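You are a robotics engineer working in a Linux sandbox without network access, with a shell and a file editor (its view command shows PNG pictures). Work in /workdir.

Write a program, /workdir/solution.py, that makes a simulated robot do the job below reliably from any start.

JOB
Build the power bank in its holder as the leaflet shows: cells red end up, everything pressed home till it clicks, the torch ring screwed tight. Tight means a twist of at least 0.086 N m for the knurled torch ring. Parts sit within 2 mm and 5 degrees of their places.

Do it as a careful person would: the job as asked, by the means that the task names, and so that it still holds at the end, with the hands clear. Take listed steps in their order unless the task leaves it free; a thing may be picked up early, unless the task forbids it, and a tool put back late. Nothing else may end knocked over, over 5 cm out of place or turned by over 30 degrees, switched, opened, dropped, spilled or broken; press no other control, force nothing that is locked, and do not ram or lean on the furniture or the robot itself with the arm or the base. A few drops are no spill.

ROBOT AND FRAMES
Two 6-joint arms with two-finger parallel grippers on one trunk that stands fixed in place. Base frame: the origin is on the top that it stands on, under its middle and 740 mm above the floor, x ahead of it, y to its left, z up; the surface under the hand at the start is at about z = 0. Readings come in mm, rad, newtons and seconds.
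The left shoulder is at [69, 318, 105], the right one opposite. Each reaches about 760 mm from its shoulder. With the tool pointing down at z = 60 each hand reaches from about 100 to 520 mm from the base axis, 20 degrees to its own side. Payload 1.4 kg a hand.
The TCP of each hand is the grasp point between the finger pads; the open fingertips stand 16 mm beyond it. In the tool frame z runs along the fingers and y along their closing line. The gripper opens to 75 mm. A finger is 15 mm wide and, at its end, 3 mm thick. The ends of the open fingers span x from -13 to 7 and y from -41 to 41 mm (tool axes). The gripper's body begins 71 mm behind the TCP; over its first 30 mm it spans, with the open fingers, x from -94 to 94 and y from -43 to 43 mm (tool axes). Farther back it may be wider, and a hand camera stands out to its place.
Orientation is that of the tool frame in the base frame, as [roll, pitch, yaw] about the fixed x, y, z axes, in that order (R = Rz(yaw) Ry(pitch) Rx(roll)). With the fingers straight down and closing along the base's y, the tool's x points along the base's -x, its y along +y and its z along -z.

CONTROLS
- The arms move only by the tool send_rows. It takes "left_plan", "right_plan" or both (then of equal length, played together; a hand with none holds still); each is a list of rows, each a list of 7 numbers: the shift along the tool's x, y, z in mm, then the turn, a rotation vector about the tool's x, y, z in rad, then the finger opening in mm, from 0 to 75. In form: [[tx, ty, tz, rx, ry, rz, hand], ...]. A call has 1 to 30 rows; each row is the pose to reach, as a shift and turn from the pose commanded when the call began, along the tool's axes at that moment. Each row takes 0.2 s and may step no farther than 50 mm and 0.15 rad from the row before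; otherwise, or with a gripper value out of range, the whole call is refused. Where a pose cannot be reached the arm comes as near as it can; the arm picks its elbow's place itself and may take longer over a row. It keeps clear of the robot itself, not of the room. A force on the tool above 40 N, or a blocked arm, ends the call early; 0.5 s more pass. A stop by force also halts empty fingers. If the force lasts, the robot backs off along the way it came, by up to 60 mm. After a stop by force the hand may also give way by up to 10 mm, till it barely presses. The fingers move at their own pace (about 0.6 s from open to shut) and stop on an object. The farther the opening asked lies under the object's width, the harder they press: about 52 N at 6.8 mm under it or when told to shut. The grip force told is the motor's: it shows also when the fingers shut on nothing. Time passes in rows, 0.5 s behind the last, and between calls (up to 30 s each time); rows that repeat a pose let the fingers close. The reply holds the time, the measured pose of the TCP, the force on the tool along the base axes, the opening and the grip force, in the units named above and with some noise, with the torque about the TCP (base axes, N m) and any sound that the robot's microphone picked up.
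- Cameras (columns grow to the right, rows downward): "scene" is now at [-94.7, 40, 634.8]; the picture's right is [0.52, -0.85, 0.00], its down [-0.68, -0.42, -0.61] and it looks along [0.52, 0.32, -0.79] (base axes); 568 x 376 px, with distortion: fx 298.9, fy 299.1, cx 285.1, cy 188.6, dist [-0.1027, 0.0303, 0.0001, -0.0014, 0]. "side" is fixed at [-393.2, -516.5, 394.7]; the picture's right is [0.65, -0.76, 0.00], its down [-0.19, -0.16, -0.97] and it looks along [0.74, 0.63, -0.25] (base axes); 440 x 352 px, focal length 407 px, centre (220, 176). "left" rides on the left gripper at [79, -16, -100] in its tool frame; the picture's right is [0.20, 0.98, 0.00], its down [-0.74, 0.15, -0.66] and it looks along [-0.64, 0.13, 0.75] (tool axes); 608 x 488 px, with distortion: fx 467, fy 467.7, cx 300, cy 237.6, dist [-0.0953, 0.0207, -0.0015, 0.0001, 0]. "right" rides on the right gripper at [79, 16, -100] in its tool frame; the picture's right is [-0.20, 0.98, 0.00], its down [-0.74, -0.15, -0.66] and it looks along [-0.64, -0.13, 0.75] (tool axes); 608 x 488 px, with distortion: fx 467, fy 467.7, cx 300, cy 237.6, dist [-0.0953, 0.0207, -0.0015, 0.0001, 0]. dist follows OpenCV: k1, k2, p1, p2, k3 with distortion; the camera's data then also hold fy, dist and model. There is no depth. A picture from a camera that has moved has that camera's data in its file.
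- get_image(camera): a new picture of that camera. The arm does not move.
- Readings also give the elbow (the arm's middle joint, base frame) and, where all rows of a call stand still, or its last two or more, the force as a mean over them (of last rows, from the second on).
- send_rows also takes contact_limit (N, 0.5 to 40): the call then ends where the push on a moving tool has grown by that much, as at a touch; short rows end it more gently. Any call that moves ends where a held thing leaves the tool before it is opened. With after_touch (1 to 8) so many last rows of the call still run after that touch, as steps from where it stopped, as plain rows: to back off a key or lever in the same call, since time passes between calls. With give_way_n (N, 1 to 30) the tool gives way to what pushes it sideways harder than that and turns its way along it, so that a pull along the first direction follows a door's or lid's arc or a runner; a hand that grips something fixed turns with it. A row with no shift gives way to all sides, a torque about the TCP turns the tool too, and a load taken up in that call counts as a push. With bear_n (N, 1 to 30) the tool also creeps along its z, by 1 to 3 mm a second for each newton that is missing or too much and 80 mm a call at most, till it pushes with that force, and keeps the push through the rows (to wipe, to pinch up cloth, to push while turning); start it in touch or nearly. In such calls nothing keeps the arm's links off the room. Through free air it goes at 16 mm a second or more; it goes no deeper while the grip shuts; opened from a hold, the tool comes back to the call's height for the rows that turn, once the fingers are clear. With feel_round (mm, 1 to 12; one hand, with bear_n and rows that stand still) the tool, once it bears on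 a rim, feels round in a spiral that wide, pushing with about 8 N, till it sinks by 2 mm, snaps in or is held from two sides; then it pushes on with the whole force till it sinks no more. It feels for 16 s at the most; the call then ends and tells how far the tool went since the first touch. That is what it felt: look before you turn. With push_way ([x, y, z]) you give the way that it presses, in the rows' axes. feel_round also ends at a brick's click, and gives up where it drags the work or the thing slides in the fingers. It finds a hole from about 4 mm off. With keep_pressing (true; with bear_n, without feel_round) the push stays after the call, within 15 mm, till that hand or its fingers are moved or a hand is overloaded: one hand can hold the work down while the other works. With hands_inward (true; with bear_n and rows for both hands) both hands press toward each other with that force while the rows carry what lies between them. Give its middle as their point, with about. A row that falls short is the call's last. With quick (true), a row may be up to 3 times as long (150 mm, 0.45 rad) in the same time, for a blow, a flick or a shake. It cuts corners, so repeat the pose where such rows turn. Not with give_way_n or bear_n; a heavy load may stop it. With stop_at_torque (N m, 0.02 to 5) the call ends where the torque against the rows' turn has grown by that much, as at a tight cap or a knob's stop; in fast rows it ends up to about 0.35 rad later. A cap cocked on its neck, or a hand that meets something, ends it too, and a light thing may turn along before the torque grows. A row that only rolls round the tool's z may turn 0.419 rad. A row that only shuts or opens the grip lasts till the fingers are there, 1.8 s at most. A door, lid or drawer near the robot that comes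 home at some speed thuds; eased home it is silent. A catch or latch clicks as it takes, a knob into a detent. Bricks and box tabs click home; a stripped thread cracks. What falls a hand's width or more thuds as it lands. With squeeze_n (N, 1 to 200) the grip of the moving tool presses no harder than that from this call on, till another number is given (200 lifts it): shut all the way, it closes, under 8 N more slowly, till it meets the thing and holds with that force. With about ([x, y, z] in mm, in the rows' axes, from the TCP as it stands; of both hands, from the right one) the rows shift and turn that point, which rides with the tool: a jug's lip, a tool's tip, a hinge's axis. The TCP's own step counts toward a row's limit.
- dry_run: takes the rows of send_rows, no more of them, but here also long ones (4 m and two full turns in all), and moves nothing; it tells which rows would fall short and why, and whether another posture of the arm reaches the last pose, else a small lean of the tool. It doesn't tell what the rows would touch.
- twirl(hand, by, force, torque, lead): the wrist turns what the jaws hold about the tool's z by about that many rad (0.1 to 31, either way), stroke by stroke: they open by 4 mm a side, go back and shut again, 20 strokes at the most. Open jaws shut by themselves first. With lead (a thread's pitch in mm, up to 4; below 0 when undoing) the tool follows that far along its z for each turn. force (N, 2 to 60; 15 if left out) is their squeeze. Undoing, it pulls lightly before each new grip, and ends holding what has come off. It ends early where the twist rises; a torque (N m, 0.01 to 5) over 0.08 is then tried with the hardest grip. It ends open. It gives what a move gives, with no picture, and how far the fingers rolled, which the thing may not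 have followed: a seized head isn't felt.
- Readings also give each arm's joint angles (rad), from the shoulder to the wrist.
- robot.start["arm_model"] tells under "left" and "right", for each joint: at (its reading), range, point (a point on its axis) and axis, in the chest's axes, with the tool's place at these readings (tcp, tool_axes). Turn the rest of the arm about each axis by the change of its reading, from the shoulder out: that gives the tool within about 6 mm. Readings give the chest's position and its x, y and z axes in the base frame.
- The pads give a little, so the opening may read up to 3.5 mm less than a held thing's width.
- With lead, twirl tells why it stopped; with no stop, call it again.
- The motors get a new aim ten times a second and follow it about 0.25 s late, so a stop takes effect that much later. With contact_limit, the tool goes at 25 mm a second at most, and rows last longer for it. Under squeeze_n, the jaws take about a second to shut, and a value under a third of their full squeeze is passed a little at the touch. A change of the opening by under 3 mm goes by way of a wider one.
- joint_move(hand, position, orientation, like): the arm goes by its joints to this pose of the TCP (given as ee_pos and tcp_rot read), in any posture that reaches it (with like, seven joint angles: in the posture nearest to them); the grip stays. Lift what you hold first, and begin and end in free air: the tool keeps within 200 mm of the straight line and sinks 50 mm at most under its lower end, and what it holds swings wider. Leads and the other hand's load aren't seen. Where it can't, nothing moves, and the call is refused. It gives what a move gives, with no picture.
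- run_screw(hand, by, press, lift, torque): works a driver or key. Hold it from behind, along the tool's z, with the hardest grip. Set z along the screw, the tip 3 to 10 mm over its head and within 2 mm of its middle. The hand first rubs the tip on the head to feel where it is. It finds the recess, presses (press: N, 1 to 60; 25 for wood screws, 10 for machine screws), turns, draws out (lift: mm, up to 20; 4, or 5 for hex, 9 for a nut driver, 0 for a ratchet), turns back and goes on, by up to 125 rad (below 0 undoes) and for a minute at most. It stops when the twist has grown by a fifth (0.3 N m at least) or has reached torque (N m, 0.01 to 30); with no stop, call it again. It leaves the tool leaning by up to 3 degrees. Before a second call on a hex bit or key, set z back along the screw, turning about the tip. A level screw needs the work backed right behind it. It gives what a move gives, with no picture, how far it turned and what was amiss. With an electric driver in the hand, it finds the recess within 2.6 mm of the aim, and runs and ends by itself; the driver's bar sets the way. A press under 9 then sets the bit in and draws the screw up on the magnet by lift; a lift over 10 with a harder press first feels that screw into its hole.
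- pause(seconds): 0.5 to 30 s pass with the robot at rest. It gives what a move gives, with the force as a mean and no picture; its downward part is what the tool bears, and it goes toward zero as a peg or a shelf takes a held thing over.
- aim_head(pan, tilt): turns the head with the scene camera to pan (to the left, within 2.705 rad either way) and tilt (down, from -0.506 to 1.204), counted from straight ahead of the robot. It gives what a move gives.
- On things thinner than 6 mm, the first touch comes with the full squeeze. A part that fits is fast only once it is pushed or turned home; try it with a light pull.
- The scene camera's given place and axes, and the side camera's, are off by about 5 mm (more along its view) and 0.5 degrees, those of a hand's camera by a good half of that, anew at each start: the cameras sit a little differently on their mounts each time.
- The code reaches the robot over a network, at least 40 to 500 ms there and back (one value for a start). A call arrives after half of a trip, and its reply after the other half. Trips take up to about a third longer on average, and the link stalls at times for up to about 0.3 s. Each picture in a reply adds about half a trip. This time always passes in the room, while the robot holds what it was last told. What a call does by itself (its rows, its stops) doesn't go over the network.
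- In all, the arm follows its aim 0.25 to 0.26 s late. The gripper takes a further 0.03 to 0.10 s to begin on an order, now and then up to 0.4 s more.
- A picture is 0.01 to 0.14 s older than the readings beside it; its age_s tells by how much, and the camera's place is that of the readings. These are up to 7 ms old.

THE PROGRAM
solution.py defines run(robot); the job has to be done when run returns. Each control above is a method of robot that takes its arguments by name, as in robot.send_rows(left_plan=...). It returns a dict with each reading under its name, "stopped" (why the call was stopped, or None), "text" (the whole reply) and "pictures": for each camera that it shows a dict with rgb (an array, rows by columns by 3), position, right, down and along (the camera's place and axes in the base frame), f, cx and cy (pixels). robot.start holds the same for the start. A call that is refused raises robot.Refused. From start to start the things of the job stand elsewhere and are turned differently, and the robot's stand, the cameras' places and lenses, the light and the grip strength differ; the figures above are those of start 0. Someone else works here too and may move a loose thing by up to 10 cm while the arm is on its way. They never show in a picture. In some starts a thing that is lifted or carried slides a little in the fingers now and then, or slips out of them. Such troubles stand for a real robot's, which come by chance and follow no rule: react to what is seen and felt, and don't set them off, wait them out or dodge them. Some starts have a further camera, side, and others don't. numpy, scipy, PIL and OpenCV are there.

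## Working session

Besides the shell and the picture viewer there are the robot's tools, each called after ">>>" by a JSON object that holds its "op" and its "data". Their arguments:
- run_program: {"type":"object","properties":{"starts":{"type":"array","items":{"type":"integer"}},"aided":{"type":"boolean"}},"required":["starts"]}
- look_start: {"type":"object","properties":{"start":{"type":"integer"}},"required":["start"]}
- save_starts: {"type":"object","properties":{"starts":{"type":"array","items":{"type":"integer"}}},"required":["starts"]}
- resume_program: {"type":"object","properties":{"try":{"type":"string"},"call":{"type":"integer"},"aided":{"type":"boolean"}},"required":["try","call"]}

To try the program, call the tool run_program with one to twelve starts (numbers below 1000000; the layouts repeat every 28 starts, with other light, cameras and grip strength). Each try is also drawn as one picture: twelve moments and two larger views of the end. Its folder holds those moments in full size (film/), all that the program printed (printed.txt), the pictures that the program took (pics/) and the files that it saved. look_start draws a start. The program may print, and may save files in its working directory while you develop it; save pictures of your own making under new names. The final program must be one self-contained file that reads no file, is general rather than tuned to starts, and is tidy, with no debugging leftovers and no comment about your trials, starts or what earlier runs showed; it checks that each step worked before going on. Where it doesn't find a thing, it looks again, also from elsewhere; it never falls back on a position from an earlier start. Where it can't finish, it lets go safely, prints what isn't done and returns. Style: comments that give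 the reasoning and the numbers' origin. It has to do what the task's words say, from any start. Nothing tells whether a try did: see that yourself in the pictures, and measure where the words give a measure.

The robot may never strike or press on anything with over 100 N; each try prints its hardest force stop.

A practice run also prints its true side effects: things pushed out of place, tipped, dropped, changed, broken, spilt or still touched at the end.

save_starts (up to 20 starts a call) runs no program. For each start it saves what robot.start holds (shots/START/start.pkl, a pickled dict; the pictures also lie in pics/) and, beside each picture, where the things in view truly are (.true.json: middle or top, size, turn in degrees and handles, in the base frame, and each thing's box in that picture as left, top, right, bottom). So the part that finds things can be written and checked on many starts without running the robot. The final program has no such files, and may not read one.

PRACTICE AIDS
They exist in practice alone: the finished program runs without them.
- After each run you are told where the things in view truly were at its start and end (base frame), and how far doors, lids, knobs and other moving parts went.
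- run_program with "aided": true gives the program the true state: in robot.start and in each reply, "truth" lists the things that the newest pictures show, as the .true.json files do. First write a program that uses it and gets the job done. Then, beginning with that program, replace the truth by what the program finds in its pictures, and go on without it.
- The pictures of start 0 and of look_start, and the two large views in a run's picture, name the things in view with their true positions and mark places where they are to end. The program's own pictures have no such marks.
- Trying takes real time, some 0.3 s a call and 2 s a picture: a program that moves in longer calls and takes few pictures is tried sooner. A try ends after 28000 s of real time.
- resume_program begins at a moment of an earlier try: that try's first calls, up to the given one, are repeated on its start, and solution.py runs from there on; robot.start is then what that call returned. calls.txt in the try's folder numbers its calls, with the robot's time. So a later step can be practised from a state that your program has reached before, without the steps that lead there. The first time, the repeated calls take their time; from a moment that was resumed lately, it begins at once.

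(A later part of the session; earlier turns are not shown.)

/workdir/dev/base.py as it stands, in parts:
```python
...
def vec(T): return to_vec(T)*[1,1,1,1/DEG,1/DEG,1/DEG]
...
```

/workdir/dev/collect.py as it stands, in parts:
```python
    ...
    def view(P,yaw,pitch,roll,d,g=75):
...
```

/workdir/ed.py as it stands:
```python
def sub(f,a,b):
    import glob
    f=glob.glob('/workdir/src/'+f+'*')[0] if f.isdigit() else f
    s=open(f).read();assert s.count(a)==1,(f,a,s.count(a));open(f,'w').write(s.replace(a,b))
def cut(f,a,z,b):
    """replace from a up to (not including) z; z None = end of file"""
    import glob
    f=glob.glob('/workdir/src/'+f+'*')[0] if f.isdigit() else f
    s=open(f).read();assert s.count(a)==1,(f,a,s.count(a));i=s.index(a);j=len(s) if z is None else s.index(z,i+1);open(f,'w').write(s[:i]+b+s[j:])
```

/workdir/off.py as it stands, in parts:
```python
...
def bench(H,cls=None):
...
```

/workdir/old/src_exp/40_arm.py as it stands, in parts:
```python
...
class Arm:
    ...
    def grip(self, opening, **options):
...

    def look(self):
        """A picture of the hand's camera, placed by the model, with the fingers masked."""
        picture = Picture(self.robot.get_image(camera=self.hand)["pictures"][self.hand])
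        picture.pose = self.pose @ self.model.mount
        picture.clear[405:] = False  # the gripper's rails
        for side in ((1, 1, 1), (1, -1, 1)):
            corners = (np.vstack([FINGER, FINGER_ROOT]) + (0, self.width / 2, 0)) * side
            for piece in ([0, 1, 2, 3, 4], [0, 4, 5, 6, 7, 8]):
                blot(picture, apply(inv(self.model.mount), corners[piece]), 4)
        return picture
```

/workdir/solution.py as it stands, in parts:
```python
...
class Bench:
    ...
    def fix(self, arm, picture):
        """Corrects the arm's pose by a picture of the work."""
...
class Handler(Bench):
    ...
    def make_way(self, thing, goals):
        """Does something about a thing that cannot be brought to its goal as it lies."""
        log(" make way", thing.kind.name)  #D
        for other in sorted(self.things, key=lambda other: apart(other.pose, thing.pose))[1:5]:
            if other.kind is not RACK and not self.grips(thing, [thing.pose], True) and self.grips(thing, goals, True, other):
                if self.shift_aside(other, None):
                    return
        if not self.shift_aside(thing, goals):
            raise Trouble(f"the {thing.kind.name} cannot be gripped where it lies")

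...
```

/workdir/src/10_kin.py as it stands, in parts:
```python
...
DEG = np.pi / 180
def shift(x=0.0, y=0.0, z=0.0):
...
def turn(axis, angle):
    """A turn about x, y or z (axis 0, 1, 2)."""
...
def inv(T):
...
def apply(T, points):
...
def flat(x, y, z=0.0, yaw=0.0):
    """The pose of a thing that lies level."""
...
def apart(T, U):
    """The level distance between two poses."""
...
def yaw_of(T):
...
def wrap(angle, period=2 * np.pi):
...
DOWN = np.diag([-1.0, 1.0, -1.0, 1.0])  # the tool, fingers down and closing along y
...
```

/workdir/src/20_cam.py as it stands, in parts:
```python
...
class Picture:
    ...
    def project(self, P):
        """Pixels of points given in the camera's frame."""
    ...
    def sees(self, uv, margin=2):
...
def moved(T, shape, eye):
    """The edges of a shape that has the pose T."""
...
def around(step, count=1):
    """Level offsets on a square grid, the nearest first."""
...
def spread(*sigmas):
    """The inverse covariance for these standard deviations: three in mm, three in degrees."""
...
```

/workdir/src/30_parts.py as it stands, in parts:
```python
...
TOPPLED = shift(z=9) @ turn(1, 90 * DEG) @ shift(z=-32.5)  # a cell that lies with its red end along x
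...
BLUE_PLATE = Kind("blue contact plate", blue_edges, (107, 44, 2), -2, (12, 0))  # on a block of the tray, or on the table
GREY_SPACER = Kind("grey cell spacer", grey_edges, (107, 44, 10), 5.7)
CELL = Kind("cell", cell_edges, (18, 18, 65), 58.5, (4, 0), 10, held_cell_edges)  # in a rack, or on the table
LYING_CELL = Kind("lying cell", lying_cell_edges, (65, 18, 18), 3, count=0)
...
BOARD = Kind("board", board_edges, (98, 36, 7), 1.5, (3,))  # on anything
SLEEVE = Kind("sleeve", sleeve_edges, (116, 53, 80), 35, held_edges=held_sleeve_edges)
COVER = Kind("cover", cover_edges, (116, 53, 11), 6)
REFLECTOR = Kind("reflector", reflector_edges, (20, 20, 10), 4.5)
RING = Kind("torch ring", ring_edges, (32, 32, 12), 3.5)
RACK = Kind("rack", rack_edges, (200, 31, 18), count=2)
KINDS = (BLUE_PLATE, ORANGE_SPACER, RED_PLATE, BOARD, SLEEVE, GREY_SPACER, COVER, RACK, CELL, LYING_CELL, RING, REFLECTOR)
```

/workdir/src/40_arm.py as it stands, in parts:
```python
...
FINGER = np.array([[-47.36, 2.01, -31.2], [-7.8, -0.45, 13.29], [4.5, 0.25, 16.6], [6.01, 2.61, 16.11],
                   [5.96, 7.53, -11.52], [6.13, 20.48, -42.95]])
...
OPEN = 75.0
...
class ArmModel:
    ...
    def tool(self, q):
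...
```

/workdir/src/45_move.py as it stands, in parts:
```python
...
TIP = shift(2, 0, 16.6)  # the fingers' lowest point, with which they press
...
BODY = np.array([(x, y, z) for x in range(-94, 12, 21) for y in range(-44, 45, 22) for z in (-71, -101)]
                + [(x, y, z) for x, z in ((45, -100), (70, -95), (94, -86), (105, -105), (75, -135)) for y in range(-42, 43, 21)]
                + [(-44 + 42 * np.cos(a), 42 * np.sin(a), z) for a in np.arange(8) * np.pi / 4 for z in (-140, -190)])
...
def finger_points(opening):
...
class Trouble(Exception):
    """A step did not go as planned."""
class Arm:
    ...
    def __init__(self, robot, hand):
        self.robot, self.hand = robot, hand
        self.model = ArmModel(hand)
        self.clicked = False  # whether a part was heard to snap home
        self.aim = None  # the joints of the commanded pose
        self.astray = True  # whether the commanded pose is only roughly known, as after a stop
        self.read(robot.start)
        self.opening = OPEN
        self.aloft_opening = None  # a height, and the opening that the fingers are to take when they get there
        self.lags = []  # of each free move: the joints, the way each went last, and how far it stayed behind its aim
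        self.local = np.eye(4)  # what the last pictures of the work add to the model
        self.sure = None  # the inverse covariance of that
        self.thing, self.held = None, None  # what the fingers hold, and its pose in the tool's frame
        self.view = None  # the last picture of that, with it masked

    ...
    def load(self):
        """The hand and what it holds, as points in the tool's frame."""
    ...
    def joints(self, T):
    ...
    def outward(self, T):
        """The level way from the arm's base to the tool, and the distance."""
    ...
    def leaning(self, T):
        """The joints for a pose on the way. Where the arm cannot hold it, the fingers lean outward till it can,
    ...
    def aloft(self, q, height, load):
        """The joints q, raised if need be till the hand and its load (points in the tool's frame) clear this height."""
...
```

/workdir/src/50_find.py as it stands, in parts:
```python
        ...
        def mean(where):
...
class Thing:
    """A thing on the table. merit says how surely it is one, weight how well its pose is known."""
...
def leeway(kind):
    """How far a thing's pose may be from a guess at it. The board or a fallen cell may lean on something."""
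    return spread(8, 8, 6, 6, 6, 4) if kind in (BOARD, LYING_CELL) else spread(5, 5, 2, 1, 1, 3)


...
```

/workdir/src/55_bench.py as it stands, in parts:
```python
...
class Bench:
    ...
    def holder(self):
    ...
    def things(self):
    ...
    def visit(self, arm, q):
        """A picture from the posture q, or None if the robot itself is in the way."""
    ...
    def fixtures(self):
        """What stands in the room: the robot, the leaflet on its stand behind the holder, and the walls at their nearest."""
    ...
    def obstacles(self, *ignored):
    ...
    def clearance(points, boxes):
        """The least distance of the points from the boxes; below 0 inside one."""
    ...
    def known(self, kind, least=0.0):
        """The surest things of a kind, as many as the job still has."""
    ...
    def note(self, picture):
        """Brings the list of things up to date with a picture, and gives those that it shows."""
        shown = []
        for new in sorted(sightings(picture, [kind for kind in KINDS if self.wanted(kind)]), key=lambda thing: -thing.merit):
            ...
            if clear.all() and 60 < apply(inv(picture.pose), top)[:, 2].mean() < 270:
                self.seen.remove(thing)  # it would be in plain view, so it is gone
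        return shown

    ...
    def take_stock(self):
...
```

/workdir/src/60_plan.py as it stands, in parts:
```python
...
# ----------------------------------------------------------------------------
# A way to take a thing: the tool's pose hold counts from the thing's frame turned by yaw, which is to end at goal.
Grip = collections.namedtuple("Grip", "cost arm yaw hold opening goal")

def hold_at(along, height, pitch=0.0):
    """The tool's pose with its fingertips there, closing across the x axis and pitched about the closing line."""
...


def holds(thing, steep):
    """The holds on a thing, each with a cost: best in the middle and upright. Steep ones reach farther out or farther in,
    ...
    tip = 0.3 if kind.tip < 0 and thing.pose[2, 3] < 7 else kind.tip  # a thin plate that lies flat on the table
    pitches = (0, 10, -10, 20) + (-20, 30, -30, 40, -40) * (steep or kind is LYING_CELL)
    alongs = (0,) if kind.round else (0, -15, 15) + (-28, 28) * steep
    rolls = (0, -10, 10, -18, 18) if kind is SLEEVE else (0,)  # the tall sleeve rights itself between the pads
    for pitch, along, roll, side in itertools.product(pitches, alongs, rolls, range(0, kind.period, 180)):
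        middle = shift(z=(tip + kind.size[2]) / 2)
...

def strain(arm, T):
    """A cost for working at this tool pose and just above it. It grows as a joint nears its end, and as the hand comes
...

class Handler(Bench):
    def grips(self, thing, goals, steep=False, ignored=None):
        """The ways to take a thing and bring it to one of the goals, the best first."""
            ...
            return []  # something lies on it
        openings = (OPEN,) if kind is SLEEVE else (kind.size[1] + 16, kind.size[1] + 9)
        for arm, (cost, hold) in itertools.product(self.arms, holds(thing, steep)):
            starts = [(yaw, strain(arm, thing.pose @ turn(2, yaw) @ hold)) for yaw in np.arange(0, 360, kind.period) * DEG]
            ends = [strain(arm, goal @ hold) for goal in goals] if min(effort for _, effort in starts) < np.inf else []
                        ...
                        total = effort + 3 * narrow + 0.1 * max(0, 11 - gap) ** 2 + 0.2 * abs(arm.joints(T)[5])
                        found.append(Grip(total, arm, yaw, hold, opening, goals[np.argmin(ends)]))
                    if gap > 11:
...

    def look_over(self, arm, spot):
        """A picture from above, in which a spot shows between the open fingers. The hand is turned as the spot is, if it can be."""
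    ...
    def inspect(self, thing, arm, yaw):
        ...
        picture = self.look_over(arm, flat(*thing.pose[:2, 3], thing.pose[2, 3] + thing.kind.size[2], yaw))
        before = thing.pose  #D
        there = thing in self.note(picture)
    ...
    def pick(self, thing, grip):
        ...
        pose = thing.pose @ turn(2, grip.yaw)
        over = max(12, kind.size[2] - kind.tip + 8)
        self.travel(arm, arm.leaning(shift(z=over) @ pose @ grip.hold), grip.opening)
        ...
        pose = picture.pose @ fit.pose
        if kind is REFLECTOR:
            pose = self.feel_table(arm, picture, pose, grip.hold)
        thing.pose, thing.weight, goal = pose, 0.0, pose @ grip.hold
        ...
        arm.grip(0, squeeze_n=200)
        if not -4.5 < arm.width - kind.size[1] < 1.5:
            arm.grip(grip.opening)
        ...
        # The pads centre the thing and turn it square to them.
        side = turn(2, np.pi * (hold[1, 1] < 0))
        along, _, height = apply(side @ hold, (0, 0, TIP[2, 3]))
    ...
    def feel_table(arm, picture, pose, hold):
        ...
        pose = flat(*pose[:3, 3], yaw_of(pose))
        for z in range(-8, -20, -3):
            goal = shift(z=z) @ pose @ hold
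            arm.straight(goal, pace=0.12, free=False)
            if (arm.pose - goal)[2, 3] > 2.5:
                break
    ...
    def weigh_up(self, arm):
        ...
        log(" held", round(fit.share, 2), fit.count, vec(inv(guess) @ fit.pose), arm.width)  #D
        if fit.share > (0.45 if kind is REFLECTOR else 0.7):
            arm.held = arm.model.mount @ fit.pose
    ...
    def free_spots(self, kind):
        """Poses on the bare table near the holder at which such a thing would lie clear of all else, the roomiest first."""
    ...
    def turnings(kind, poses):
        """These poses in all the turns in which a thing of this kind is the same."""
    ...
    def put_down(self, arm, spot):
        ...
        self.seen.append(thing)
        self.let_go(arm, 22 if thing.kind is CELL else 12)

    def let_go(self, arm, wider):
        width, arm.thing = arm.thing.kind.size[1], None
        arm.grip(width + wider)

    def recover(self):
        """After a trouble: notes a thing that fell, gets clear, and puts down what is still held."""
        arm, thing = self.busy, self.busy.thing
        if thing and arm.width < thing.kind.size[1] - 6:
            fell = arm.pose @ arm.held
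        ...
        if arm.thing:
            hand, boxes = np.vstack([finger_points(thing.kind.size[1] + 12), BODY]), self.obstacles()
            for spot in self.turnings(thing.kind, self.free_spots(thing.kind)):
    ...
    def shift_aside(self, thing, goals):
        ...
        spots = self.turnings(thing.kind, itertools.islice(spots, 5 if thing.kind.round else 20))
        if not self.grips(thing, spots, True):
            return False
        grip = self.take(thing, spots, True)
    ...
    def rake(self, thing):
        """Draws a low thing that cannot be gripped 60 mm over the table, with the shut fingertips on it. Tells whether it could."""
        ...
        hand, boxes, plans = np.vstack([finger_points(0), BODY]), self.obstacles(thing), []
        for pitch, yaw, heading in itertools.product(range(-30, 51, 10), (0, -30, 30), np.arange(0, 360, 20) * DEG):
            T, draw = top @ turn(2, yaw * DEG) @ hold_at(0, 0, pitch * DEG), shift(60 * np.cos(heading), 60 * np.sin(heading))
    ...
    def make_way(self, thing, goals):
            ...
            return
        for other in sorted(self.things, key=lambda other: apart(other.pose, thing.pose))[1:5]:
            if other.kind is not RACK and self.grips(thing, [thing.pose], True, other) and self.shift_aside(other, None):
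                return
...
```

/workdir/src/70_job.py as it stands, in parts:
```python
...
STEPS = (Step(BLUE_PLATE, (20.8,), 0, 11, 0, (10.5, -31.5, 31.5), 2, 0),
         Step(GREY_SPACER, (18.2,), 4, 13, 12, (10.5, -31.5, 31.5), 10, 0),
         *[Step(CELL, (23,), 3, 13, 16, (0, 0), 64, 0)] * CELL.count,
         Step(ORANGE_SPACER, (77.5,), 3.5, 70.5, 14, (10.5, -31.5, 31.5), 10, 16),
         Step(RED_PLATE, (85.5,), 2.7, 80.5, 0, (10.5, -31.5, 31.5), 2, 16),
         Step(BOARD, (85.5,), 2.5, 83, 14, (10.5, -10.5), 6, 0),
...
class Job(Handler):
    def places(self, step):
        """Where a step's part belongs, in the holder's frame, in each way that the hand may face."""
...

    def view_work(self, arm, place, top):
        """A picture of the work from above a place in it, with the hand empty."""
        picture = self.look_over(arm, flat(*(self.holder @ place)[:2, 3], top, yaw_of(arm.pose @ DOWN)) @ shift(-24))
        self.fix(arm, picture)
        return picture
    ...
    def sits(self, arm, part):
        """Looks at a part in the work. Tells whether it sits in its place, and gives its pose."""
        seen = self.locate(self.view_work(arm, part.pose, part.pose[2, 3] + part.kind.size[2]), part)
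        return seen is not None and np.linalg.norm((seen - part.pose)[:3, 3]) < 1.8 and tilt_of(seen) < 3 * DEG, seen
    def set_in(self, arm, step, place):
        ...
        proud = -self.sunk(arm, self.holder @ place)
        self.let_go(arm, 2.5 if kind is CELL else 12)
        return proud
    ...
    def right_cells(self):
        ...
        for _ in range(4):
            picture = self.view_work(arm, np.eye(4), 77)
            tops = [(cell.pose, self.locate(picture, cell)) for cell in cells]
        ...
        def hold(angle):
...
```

```bash
cd /workdir && python3 - <<'E'
from ed import *
sub('50','''    """How far a thing's pose may be from a guess at it. The board or a fallen cell may lean on something."""
    return spread(8, 8, 6, 6, 6, 4) if kind in (BOARD, LYING_CELL) else spread(5, 5, 2, 1, 1, 3)''','''    """How far a thing's pose may be from a guess at it. The board may lean on something; a lying cell hardly shows its height."""
    return spread(8, 8, 6, 6, 6, 4) if kind is BOARD else spread(5, 5, 0.2 if kind is LYING_CELL else 2, 1, 1, 3)''')
sub('60','''if fit.share > (0.45 if kind is REFLECTOR else 0.7):''','''if fit.share > (0.45 if kind in (SLEEVE, REFLECTOR) else 0.7):''')
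sub('60','''        if kind is REFLECTOR:
            pose = self.feel''','''        if kind is REFLECTOR and pose[2, 3] < 20:
            pose = self.feel''')
sub('60','for z in range(-8, -20, -3):','for z in range(-10, -22, -3):')
sub('60','(arm.pose - goal)[2, 3] > 2.5','(arm.pose - goal)[2, 3] > 3.5')
cut('60','def strain(','class Handler','''def crowding(T):
    """A cost for the hand coming within 70 mm of the robot, where more and more poses are refused."""
    return max(0.0, 70 - Bench.clearance(apply(T, BODY), ROBOT)) ** 2 / 400


def strain(arm, T):
    """A cost for working at this tool pose and just above it, which grows as a joint nears its end."""
    room = min(arm.room(T), arm.room(shift(z=15) @ T))
    if room < 0.05 or arm.room(shift(*8 * arm.outward(T)[0]) @ shift(z=15) @ T) < 0 or apply(T, BODY)[:, 2].min() < 8:
        return np.inf
    return 12 * max(0.0, 0.25 - room) + crowding(T)


''')
cut('60','    def look_over(','''        before = thing.pose  #D''','''    def look_over(self, arm, box, yaw):
        """A picture that shows the top of a box clear of the fingers, from near by and if it can be with the hand turned by yaw."""
        (pose, size), lens, hand = box, self.lenses[arm], np.vstack([finger_points(OPEN), BODY])
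        points = apply(pose, [(x * (size[0] / 2 + 4), y * (size[1] / 2 + 4), size[2]) for x, y in around(1)])
        way, height, views = arm.outward(pose)[0], max(self.ceiling + 2, points[0, 2] + 28), []
        yaws = [yaw, *np.arctan2(way[1], way[0]) + np.array([0, -60, 60, -110, 110]) * DEG]
        for turned, back, aside in itertools.product(yaws, (0, 20, 40, 65, 95, 130), (0, -45, 45, -90, 90)):
            q = arm.aloft(arm.leaning(flat(*pose[:2, 3], 0, turned) @ shift(-back, aside) @ hold_at(0, height)), self.ceiling, hand)
            T = arm.model.tool(q)
            shown = lens.sees(lens.project(apply(inv(T @ arm.model.mount), points)), 25).mean()
            if self.clearance(apply(T, BODY), self.fixtures()) > 5:
                views.append((crowding(T) + np.hypot(back, aside) / 40 + 2 * abs(wrap(turned - yaw)) - 20 * shown, q))
        for _, q in sorted(views, key=lambda view: view[0])[:12]:
            picture = self.visit(arm, q)
            if picture:
                return picture
        raise Trouble("the robot itself is in the way")

    def inspect(self, thing, arm, yaw):
        """Looks at a thing from near by, as it may have been moved. Tells whether it is still there."""
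        picture = self.look_over(arm, thing.box, yaw)
''')
sub('60','''        for other in sorted(self.things, key=lambda other: apart(other.pose, thing.pose))[1:5]:
''','''        hemmed_in = not self.grips(thing, [thing.pose], True)
        for other in sorted(self.things, key=lambda other: apart(other.pose, thing.pose))[1:5] if hemmed_in else ():
''')
sub('60','''self.grips(thing, [thing.pose], True)
''','''self.grips(thing, spots, True)
''')
sub('60','''self.grips(thing, [thing.pose], True, other)''','''self.grips(thing, spots, True, other)''')
sub('60','''        hemmed_in =''','''        spots = self.turnings(thing.kind, [thing.pose])
        hemmed_in =''')
cut('70','    def view_work','        self.fix(arm, picture)','''    def view_work(self, arm, place, size):
        """A picture of a box in the work, with the hand empty."""
        picture = self.look_over(arm, (self.holder @ place, size), yaw_of(arm.pose @ DOWN))
''')
sub('70','self.view_work(arm, part.pose, part.pose[2, 3] + part.kind.size[2])','self.view_work(arm, *part.box)')
sub('70','self.view_work(arm, np.eye(4), 77)','self.view_work(arm, np.eye(4), (102, 39, 77))')
E
cat > t16.py <<'E'
from off import *
import sys
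def setup(f):
    H,th=pickle.load(open(f,'rb'));b=bench(H,Job);b.seen=[Thing(next(k for k in KINDS if k.name==n),T) for n,T in th]
    if b.arms[1].outward(H)[1]>540: del b.arms[1]
    b.busy=b.arms[0];b.survey=lambda *a:0;b.take_stock();return b
def G(th,g): return f"{g.cost:.0f}{g.arm.hand[0]}"+(f"/p{np.arctan2(g.hold[0,2],-g.hold[2,2])/DEG:.0f}" if g.cost>2 else '')
if __name__=='__main__':
 for f in sys.argv[1:]:
    b=setup(f);o=[];t=time.time()
    for step in STEPS:
        pl=b.places(step);goals=[b.holder@p@shift(z=step.entries[0]-step.seat) for p in pl]
        op=[(th,b.grips(th,goals)) for th in b.known(step.kind)];op.sort(key=lambda p:p[1][0].cost if p[1] else 50)
        if op:
            th,g=op[0]
            if g: o.append(f"{step.kind.name[:3]}:{G(th,g[0])}")
            else:
                sp=b.free_spots(th.kind);sp=list(itertools.islice((s for s in sp[:150] if any(g.cost<6 for g in b.grips(Thing(th.kind,s),goals,ignored=th))),5 if th.kind.round else 20));g=b.grips(th,b.turnings(th.kind,sp),True)
                o.append(f"{step.kind.name[:3].upper()}({th.pose[0,3]:.0f},{th.pose[1,3]:.0f};{yaw_of(th.pose)/DEG:.0f}) spots {len(sp)} "+(G(th,g[0]) if g else f'NONE rake {b.rake(th)}'))
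            b.seen.remove(th)
        else: o.append('MISSING '+step.kind.name)
        b.built.append(Thing(step.kind,pl[0]))
    print(f[-22:-4],vec(b.holder)[:2].round(),round(time.time()-t),' '.join(o))
E
python3 t16.py v/things_02*.pkl runs/023_start27/things.pkl runs/026_start8/things.pkl runs/025_start4/things.pkl
```

```text
/things_020_start1 [317. -62.] 5 blu:6r/p20 gre:2r cel:1r cel:1r cel:1r cel:1r cel:1r cel:2r cel:1r cel:1r cel:3r/p0 cel:4r/p0 ora:1r red:7l/p20 boa:2r sle:7r/p21 cov:6r/p10 ref:2r tor:1r
 rake grey cell spacer [ 139.87  523.14   29.24   55.39 -171.27   -0.  ] [-56.38 -20.52]
things_020_start24 [323. 436.] 8 blu:1l GRE(161,525;6) spots 20 NONE rake True cel:0l cel:0l cel:0l cel:0l cel:0l cel:0l cel:0l cel:1l cel:3l/p20 cel:4l/p-10 ora:0l red:3l/p10 boa:0l sle:2l COV(617,91;123) spots 20 6l/p40 ref:5l/p0 tor:2l/p-10
things_021_start30 [311. 329.] 8 blu:0l gre:0l cel:0l cel:0l cel:0l cel:0l cel:0l cel:0l cel:0l cel:1l cel:1l cel:3l/p0 ora:13l/p-10 red:0l boa:0l SLE(589,42;177) spots 20 6l/p40 cov:1l ref:1l tor:1l
things_021_start33 [302. 427.] 6 blu:2l gre:0l cel:0l cel:0l cel:0l cel:0l cel:0l cel:0l cel:0l cel:1l cel:1l cel:9l/p-10 ora:0l red:3l/p20 BOA(518,715;110) spots 20 NONE rake False sle:3l/p20 cov:1l ref:1l tor:2l
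 rake board [433.29 675.51  21.71 -55.54 140.85  14.88] [-30.    51.96]
things_021_start44 [221. 334.] 9 blu:2l/p0 gre:2l cel:0l cel:0l cel:0l cel:1l cel:1l cel:1l cel:1l cel:2l cel:4l/p10 cel:6l/p-10 ora:1l red:2l BOA(453,667;137) spots 20 NONE rake True SLE(543,11;98) spots 20 NONE rake False cov:2l ref:2l tor:2l
things_021_start55 [ 320. -113.] 5 blu:6r/p10 gre:1r cel:1r cel:1r cel:0r cel:0r cel:0r cel:1r cel:0r cel:0r cel:0r cel:0r ora:1r red:10l/p20 boa:1r sle:3r/p20 cov:3r/p0 ref:8r/p-10 tor:1r
023_start27/things [ 319. -112.] 5 blu:4r/p10 gre:1r cel:1r cel:1r cel:0r cel:0r cel:0r cel:1r cel:1r cel:0r cel:0r cel:0r ora:2r/p0 red:8l/p20 boa:1r sle:3r/p20 cov:3r/p0 ref:9r/p-10 tor:1r
/026_start8/things [319. 326.] 6 blu:0l gre:1l cel:0l cel:0l cel:0l cel:0l cel:0l cel:0l cel:0l cel:0l cel:0l cel:3l/p20 ora:0l red:1l boa:0l SLE(557,12;60) spots 20 NONE rake False cov:1l ref:1l tor:3l/p-10
/025_start4/things [326. 330.] 7 blu:0l gre:0l cel:0l cel:0l cel:0l cel:0l cel:0l cel:0l cel:0l cel:0l cel:1l cel:1l ora:0l red:2l boa:0l SLE(597,-16;100) spots 20 21l/p41 cov:3l/p-10 ref:1l tor:1l
```

```bash
cd /workdir && python3 - <<'E'
from ed import *
cut('60','# A way to take a thing','def hold_at','''# A way to take a thing. The tool's pose hold counts from the thing's frame turned by yaw, which is to end at goal.
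# So does slab, the frame of what the pads press on, across its y axis; that is width thick.
Grip = collections.namedtuple("Grip", "cost arm yaw hold slab width opening goal")
# What can be gripped crosswise if a thing lies too far off to be taken by its sides: the sleeve's end walls,
# the board's sockets and the cover's neck. Their place along the thing, their width, and the fingertips' height.
HANDLES = {SLEEVE: (57, 2, 66), BOARD: (40, 9, 7.5), COVER: (0, 26, 11.5)}


''')
cut('60','    for pitch, along, roll, side in','def crowding','''    ways = [(turn(2, side * DEG), kind.size[1], tip, along, roll, 0) for side in range(0, kind.period, 180) for along in alongs for roll in rolls]
    if steep and kind in HANDLES:
        x, width, tip = HANDLES[kind]
        ways += [(flat(x, 0, 0, side * DEG), width, tip, 0, 0, 5) for side in (-90, 90)]
    for (slab, width, tip, along, roll, cost), pitch in itertools.product(ways, pitches):
        middle = shift(z=(tip + kind.size[2]) / 2)
        hold = slab @ middle @ turn(0, roll * DEG) @ inv(middle) @ hold_at(along, tip + 4 * np.sin(max(pitch, 0) * DEG), pitch * DEG)
        if Bench.clearance(apply(hold, BODY), [(np.eye(4), kind.size)]) > 6:
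            yield cost + abs(pitch) / 7 + abs(along) / 10 + abs(roll) / 5, hold, slab, width


''')
sub('60','''        openings = (OPEN,) if kind is SLEEVE else (kind.size[1] + 16, kind.size[1] + 9)
        for arm, (cost, hold) in itertools.product(self.arms, holds(thing, steep)):
''','''        for arm, (cost, hold, slab, width) in itertools.product(self.arms, holds(thing, steep)):
            openings = (width + 22,) if kind is SLEEVE else (width + 16, width + 9)
''')
sub('60','Grip(total, arm, yaw, hold, opening','Grip(total, arm, yaw, hold, slab, width, opening')
sub('60','''over = max(12, kind.size[2] - kind.tip + 8)''','''over = max(14, kind.size[2] - (grip.hold @ TIP)[2, 3] + 8)''')
sub('60','''arm.width - kind.size[1] < 1.5''','''arm.width - grip.width < 1.5''')
cut('60','''        side = turn(2, np.pi''','''        self.seen.remove(thing)
        arm.follow''','''        hold = inv(grip.slab) @ hold
        along, _, height = apply(hold, (0, 0, TIP[2, 3]))
        arm.thing, arm.girth = thing, grip.width
        arm.held = inv(grip.slab @ hold_at(along, height, np.arctan2(hold[0, 2], -hold[2, 2])))
''')
sub('60','''    def let_go(self, arm, wider):
        width, arm.thing = arm.thing.kind.size[1], None
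        arm.grip(width + wider)

''','')
sub('60','self.let_go(arm, 22','arm.let_go(22');sub('70','self.let_go(arm, 2.5','arm.let_go(2.5')
sub('60','arm.width < thing.kind.size[1] - 6','arm.width < 0.6 * arm.girth - 0.9')
sub('60','finger_points(thing.kind.size[1] + 12)','finger_points(arm.girth + 12)')
sub('45','''self.thing, self.held = None, None  # what the fingers hold, and its pose in the tool's frame''','''self.thing, self.held, self.girth = None, None, 0  # what the fingers hold, its pose in the tool's frame, and its width there''')
sub('45','''    def look(self):''','''    def let_go(self, wider):
        self.thing = None
        self.grip(self.girth + wider)

    def look(self):''')
E
python3 t16.py v/things_021_start{33,44}.pkl runs/026_start8/things.pkl runs/025_start4/things.pkl; grep -n "^FINGER" -A1 src/40_arm.py; python3 - <<'E'
from off import *
walls=[(shift(0,y),(116,2,80)) for y in(-25.5,25.5)]
for c,h,s,w in holds(Thing(SLEEVE,np.eye(4)),True):
    if w==2: print(round(c,1),round(Bench.clearance(apply(h,finger_points(24)),walls),1),end='; ')
for p in(-40,-20,0,20,40): print(p,apply(hold_at(0,0,p*DEG),finger_points(20))[:,2].min())
E
```

```text
things_021_start33 [302. 427.] 6 blu:2l gre:0l cel:0l cel:0l cel:0l cel:0l cel:0l cel:0l cel:0l cel:1l cel:1l cel:9l/p-10 ora:0l red:3l/p20 BOA(518,715;110) spots 20 NONE rake False sle:3l/p20 cov:1l ref:1l tor:2l
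things_021_start44 [221. 334.] 8 blu:2l/p0 gre:2l cel:0l cel:0l cel:0l cel:1l cel:1l cel:1l cel:1l cel:2l cel:4l/p10 cel:6l/p-10 ora:1l red:2l BOA(453,667;137) spots 20 9l/p0 SLE(543,11;98) spots 20 12l/p0 cov:2l ref:2l tor:2l
/026_start8/things [319. 326.] 7 blu:0l gre:1l cel:0l cel:0l cel:0l cel:0l cel:0l cel:0l cel:0l cel:0l cel:0l cel:3l/p20 ora:0l red:1l boa:0l SLE(557,12;60) spots 20 11l/p0 cov:1l ref:1l tor:3l/p-10
/025_start4/things [326. 330.] 8 blu:0l gre:0l cel:0l cel:0l cel:0l cel:0l cel:0l cel:0l cel:0l cel:0l cel:1l cel:1l ora:0l red:2l boa:0l SLE(597,-16;100) spots 20 21l/p41 cov:3l/p-10 ref:1l tor:1l
8:FINGER = np.array([[-47.36, 2.01, -31.2], [-7.8, -0.45, 13.29], [4.5, 0.25, 16.6], [6.01, 2.61, 16.11],
9-                   [5.96, 7.53, -11.52], [6.13, 20.48, -42.95]])
10:FINGER_ROOT = np.array([[6, 23, -60], [-75, 2, -62], [-75, 23, -62]])
11-OPEN = 75.0
5.0 7.2; 6.4 11.2; 6.4 2.7; 7.9 12.9; 7.9 2.9; 9.3 9.2; 9.3 4.5; 10.7 5.8; 10.7 4.6; 5.0 7.2; 6.4 11.2; 6.4 2.7; 7.9 12.9; 7.9 2.9; 9.3 9.2; 9.3 4.5; 10.7 5.8; 10.7 4.6; -40 -2.478136248831186
-20 0.4426254568611423
0 0.0
20 -1.5950916772021717
40 -3.4877917570877983
```

```bash
cd /workdir && python3 - <<'E'
from ed import *
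sub('60','''        middle = shift(z=(tip + kind.size[2]) / 2)
''','''        middle, lowest = shift(z=(tip + kind.size[2]) / 2), apply(hold_at(0, 0, pitch * DEG), FINGER)[:, 2].min()
''')
sub('60','tip + 4 * np.sin(max(pitch, 0) * DEG)','tip - lowest')
E
python3 - <<'E'
from t16 import *
b=setup('v/things_021_start33.pkl');th=b.known(BOARD)[0];arm=b.arms[0]
b.seen=[t for t in b.seen if t.kind in(BOARD,SLEEVE,COVER,RING,REFLECTOR,RACK)]
print(vec(th.pose),[vec(p) for p,s in b.blocks])
for c,h,s,w in holds(th,True):
  for yaw in(0,np.pi):
    T=th.pose@turn(2,yaw)@h
    if arm.room(T)>0: print(round(c,1),w,round(arm.room(T),2),strain(arm,T),round(apply(T,BODY)[:,2].min()),[round(b.clearance(apply(T,np.vstack([finger_points(w+9),BODY])),bx)) for bx in(b.fixtures(),b.blocks)])
for p in(0,20,30,40,50):
    print(p,max(r for r in range(300,800,5) if strain(arm,shift(60+r,300)@hold_at(0,8,p*DEG))<9 or r==300),apply(hold_at(0,8,p*DEG),BODY)[:,2].min())
E
```

```text
[517.65 714.52   5.28  -0.29   8.65 109.34] [array([433.89, 650.08,   0.  ,   0.  ,   0.  ,  86.9 ]), array([507.79, 646.08,   0.  ,   0.  ,   0.  ,  86.9 ])]
10.7 9 0.42 inf 48 [31, 11]
0 445 95.6
20 540 72.26256942002135
30 590 49.85420642828342
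40 635 26.174124553472456
50 300 1.9418311006550049
```

```bash
cd /workdir && python3 - <<'E'
from ed import *
sub('60','(-20, 30, -30, 40, -40)','(-20, 30, -30, 38, -40, 46)')
sub('60','range(-30, 51, 10)','range(-34, 47, 10)')
E
python3 t16.py v/things_021_start33.pkl runs/025_start4/things.pkl; python3 - <<'E'
from t16 import *
b=setup('runs/026_start0/things.pkl');arm=b.arms[0]
b.seen=[t for t in b.seen if t.kind not in(CELL,BLUE_PLATE,GREY_SPACER)];b.built=[Thing(BLUE_PLATE,shift(z=11)),Thing(GREY_SPACER,shift(z=13)),Thing(CELL,shift(0,10.5,13))]
boxes=b.obstacles();t=time.time()
spots = sorted(b.free_spots(CELL)[:200], key=lambda spot: -b.clearance([spot[:3, 3] + (0, 0, 30)], boxes))[:4]
goals=[spot @ inv(TOPPLED) for spot in b.turnings(CELL, spots)];print([s[:2,3] for s in spots],time.time()-t)
for xy in((238,242),(450,250)):
  for yaw in range(0,360,45):
    th=Thing(LYING_CELL,flat(*xy,0,yaw*DEG));t=time.time();g=b.grips(th,goals);print(xy,yaw,len(g),g and (G(th,g[0]),(g[0].hold@TIP)[:3,3],(g[0].goal@g[0].hold@TIP)[:3,3],arm.joints(g[0].goal@g[0].hold)/DEG),round(time.time()-t,1))
for th in b.things:
    t=time.time();p=b.look_over(arm,th.box,0.3);print(th.kind.name,(arm.pose@TIP-th.pose)[:3,3],arm.q/DEG,round(time.time()-t,1))
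E
```

```text
things_021_start33 [302. 427.] 5 blu:2l gre:0l cel:0l cel:0l cel:0l cel:0l cel:0l cel:0l cel:0l cel:1l cel:1l cel:9l/p-10 ora:0l red:3l/p20 BOA(518,715;110) spots 20 12l/p0 sle:3l/p20 cov:1l ref:1l tor:2l
/025_start4/things [326. 330.] 7 blu:0l gre:0l cel:0l cel:0l cel:0l cel:0l cel:0l cel:0l cel:0l cel:0l cel:1l cel:1l ora:0l red:2l boa:0l SLE(597,-16;100) spots 20 12l/p0 cov:3l/p-10 ref:1l tor:1l
[array([237.25, 610.19]), array([217.25, 610.19]), array([257.25, 590.19]), array([237.25, 590.19])] 0.4808063507080078
(238, 242) 0 0 [] 0.2
(238, 242) 45 0 [] 0.3
(238, 242) 90 8 ('7l/p-38', array([ 1.58, -0.  ,  5.08]), array([241.17, 610.19,  34.08]), array([ 88.39,  21.71,  33.18, -56.94, -51.97,  92.61])) 0.3
(238, 242) 135 0 [] 0.2
(238, 242) 180 0 [] 0.2
(238, 242) 225 4 ('6l/p-38', array([ 1.58, -0.  ,  5.08]), array([241.17, 610.19,  34.08]), array([ 88.39,  21.71,  33.18, -56.94, -51.97,  92.61])) 0.3
(238, 242) 270 0 [] 0.3
(238, 242) 315 0 [] 0.2
(450, 250) 0 0 [] 0.1
(450, 250) 45 0 [] 0.2
(450, 250) 90 4 ('6l/p-38', array([ 1.58, -0.  ,  5.08]), array([241.17, 610.19,  34.08]), array([ 88.39,  21.71,  33.18, -56.94, -51.97,  92.61])) 0.3
(450, 250) 135 0 [] 0.1
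(450, 250) 180 0 [] 0.1
(450, 250) 225 6 ('6l/p-38', array([ 1.58, -0.  ,  5.08]), array([241.17, 610.19,  34.08]), array([ 88.39,  21.71,  33.18, -56.94, -51.97,  92.61])) 0.2
(450, 250) 270 2 ('10l/p-40', array([-16.53,   0.  ,   6.76]), array([239.49, 610.19,  15.97]), array([ 77.47,  12.8 ,  29.9 , -57.19, -48.4 , -70.93])) 0.3
(450, 250) 315 0 [] 0.1
orange cell spacer [-42.88  -0.13  97.11] [-60.   -17.65  31.62 -14.31  -0.28  59.22] 0.3
red contact plate [-38.95 -11.84  82.8 ] [ 31.7   44.54 -45.61  -4.57  -0.26 -14.7 ] 0.3
board [-21.92  -5.49  93.57] [ 49.33  -5.64  22.08 -16.76   0.3  -32.32] 0.2
sleeve [-56.89 -21.5  107.35] [-35.29  49.28 -56.16  -6.95  -0.28   5.36] 0.4
cover [-63.86 -18.45  95.26] [ 12.18  37.21 -32.95  -6.13   0.27   4.88] 0.3
rack [-27.66 -56.48  99.65] [-48.89  13.55   1.39 -15.29  -0.28  66.26] 0.2
rack [-20.66  -5.01  97.86] [-24.97  23.92 -12.15 -11.42   0.3   41.97] 0.2
torch ring [-19.33  -6.7   99.11] [  0.91  42.95 -43.06  -5.81   0.11  16.44] 0.2
reflector [-36.18 -13.11 104.  ] [-15.12  50.91 -57.91  -6.92   0.2   32.38] 0.3
```

```bash
cd /workdir && ls && wc -l src/* dev/* && cat mk.sh
```

```text
cal1.pkl
data.py
dev
dry.pkl
dump.py
dump.txt
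ed.py
fit9.pkl
kt.py
lg.sh
mk.sh
mont.py
off.py
old
pics
runs
shapes_dev.py
shots
show.py
sight.pkl
solution.py
sq.sh
src
start0
t1.py
t10.py
t11.py
t12.py
t13.py
t14.py
t15.py
t16.py
t17.py
t18.py
t19.py
t2.py
t20.py
t21.py
t22.py
t23.py
t3.py
t4.py
t5.py
t6.py
t7.py
t8.py
t9.py
top.py
v
   143 src/10_kin.py
   189 src/20_cam.py
   172 src/30_parts.py
   135 src/40_arm.py
   332 src/45_move.py
   120 src/50_find.py
   278 src/55_bench.py
   316 src/60_plan.py
   282 src/70_job.py
    37 dev/base.py
    65 dev/collect.py
    17 dev/e1.py
    50 dev/e2.py
    38 dev/e3.py
    60 dev/e4.py
    74 dev/ex.py
    35 dev/fric.py
     2 dev/full.py
    17 dev/play.py
     7 dev/s1.py
    22 dev/s2.py
    19 dev/s3.py
    14 dev/survey.py
     3 dev/top.py
  2427 total
#!/bin/bash
cat src/*.py dev/base.py "$@" > solution.py
```

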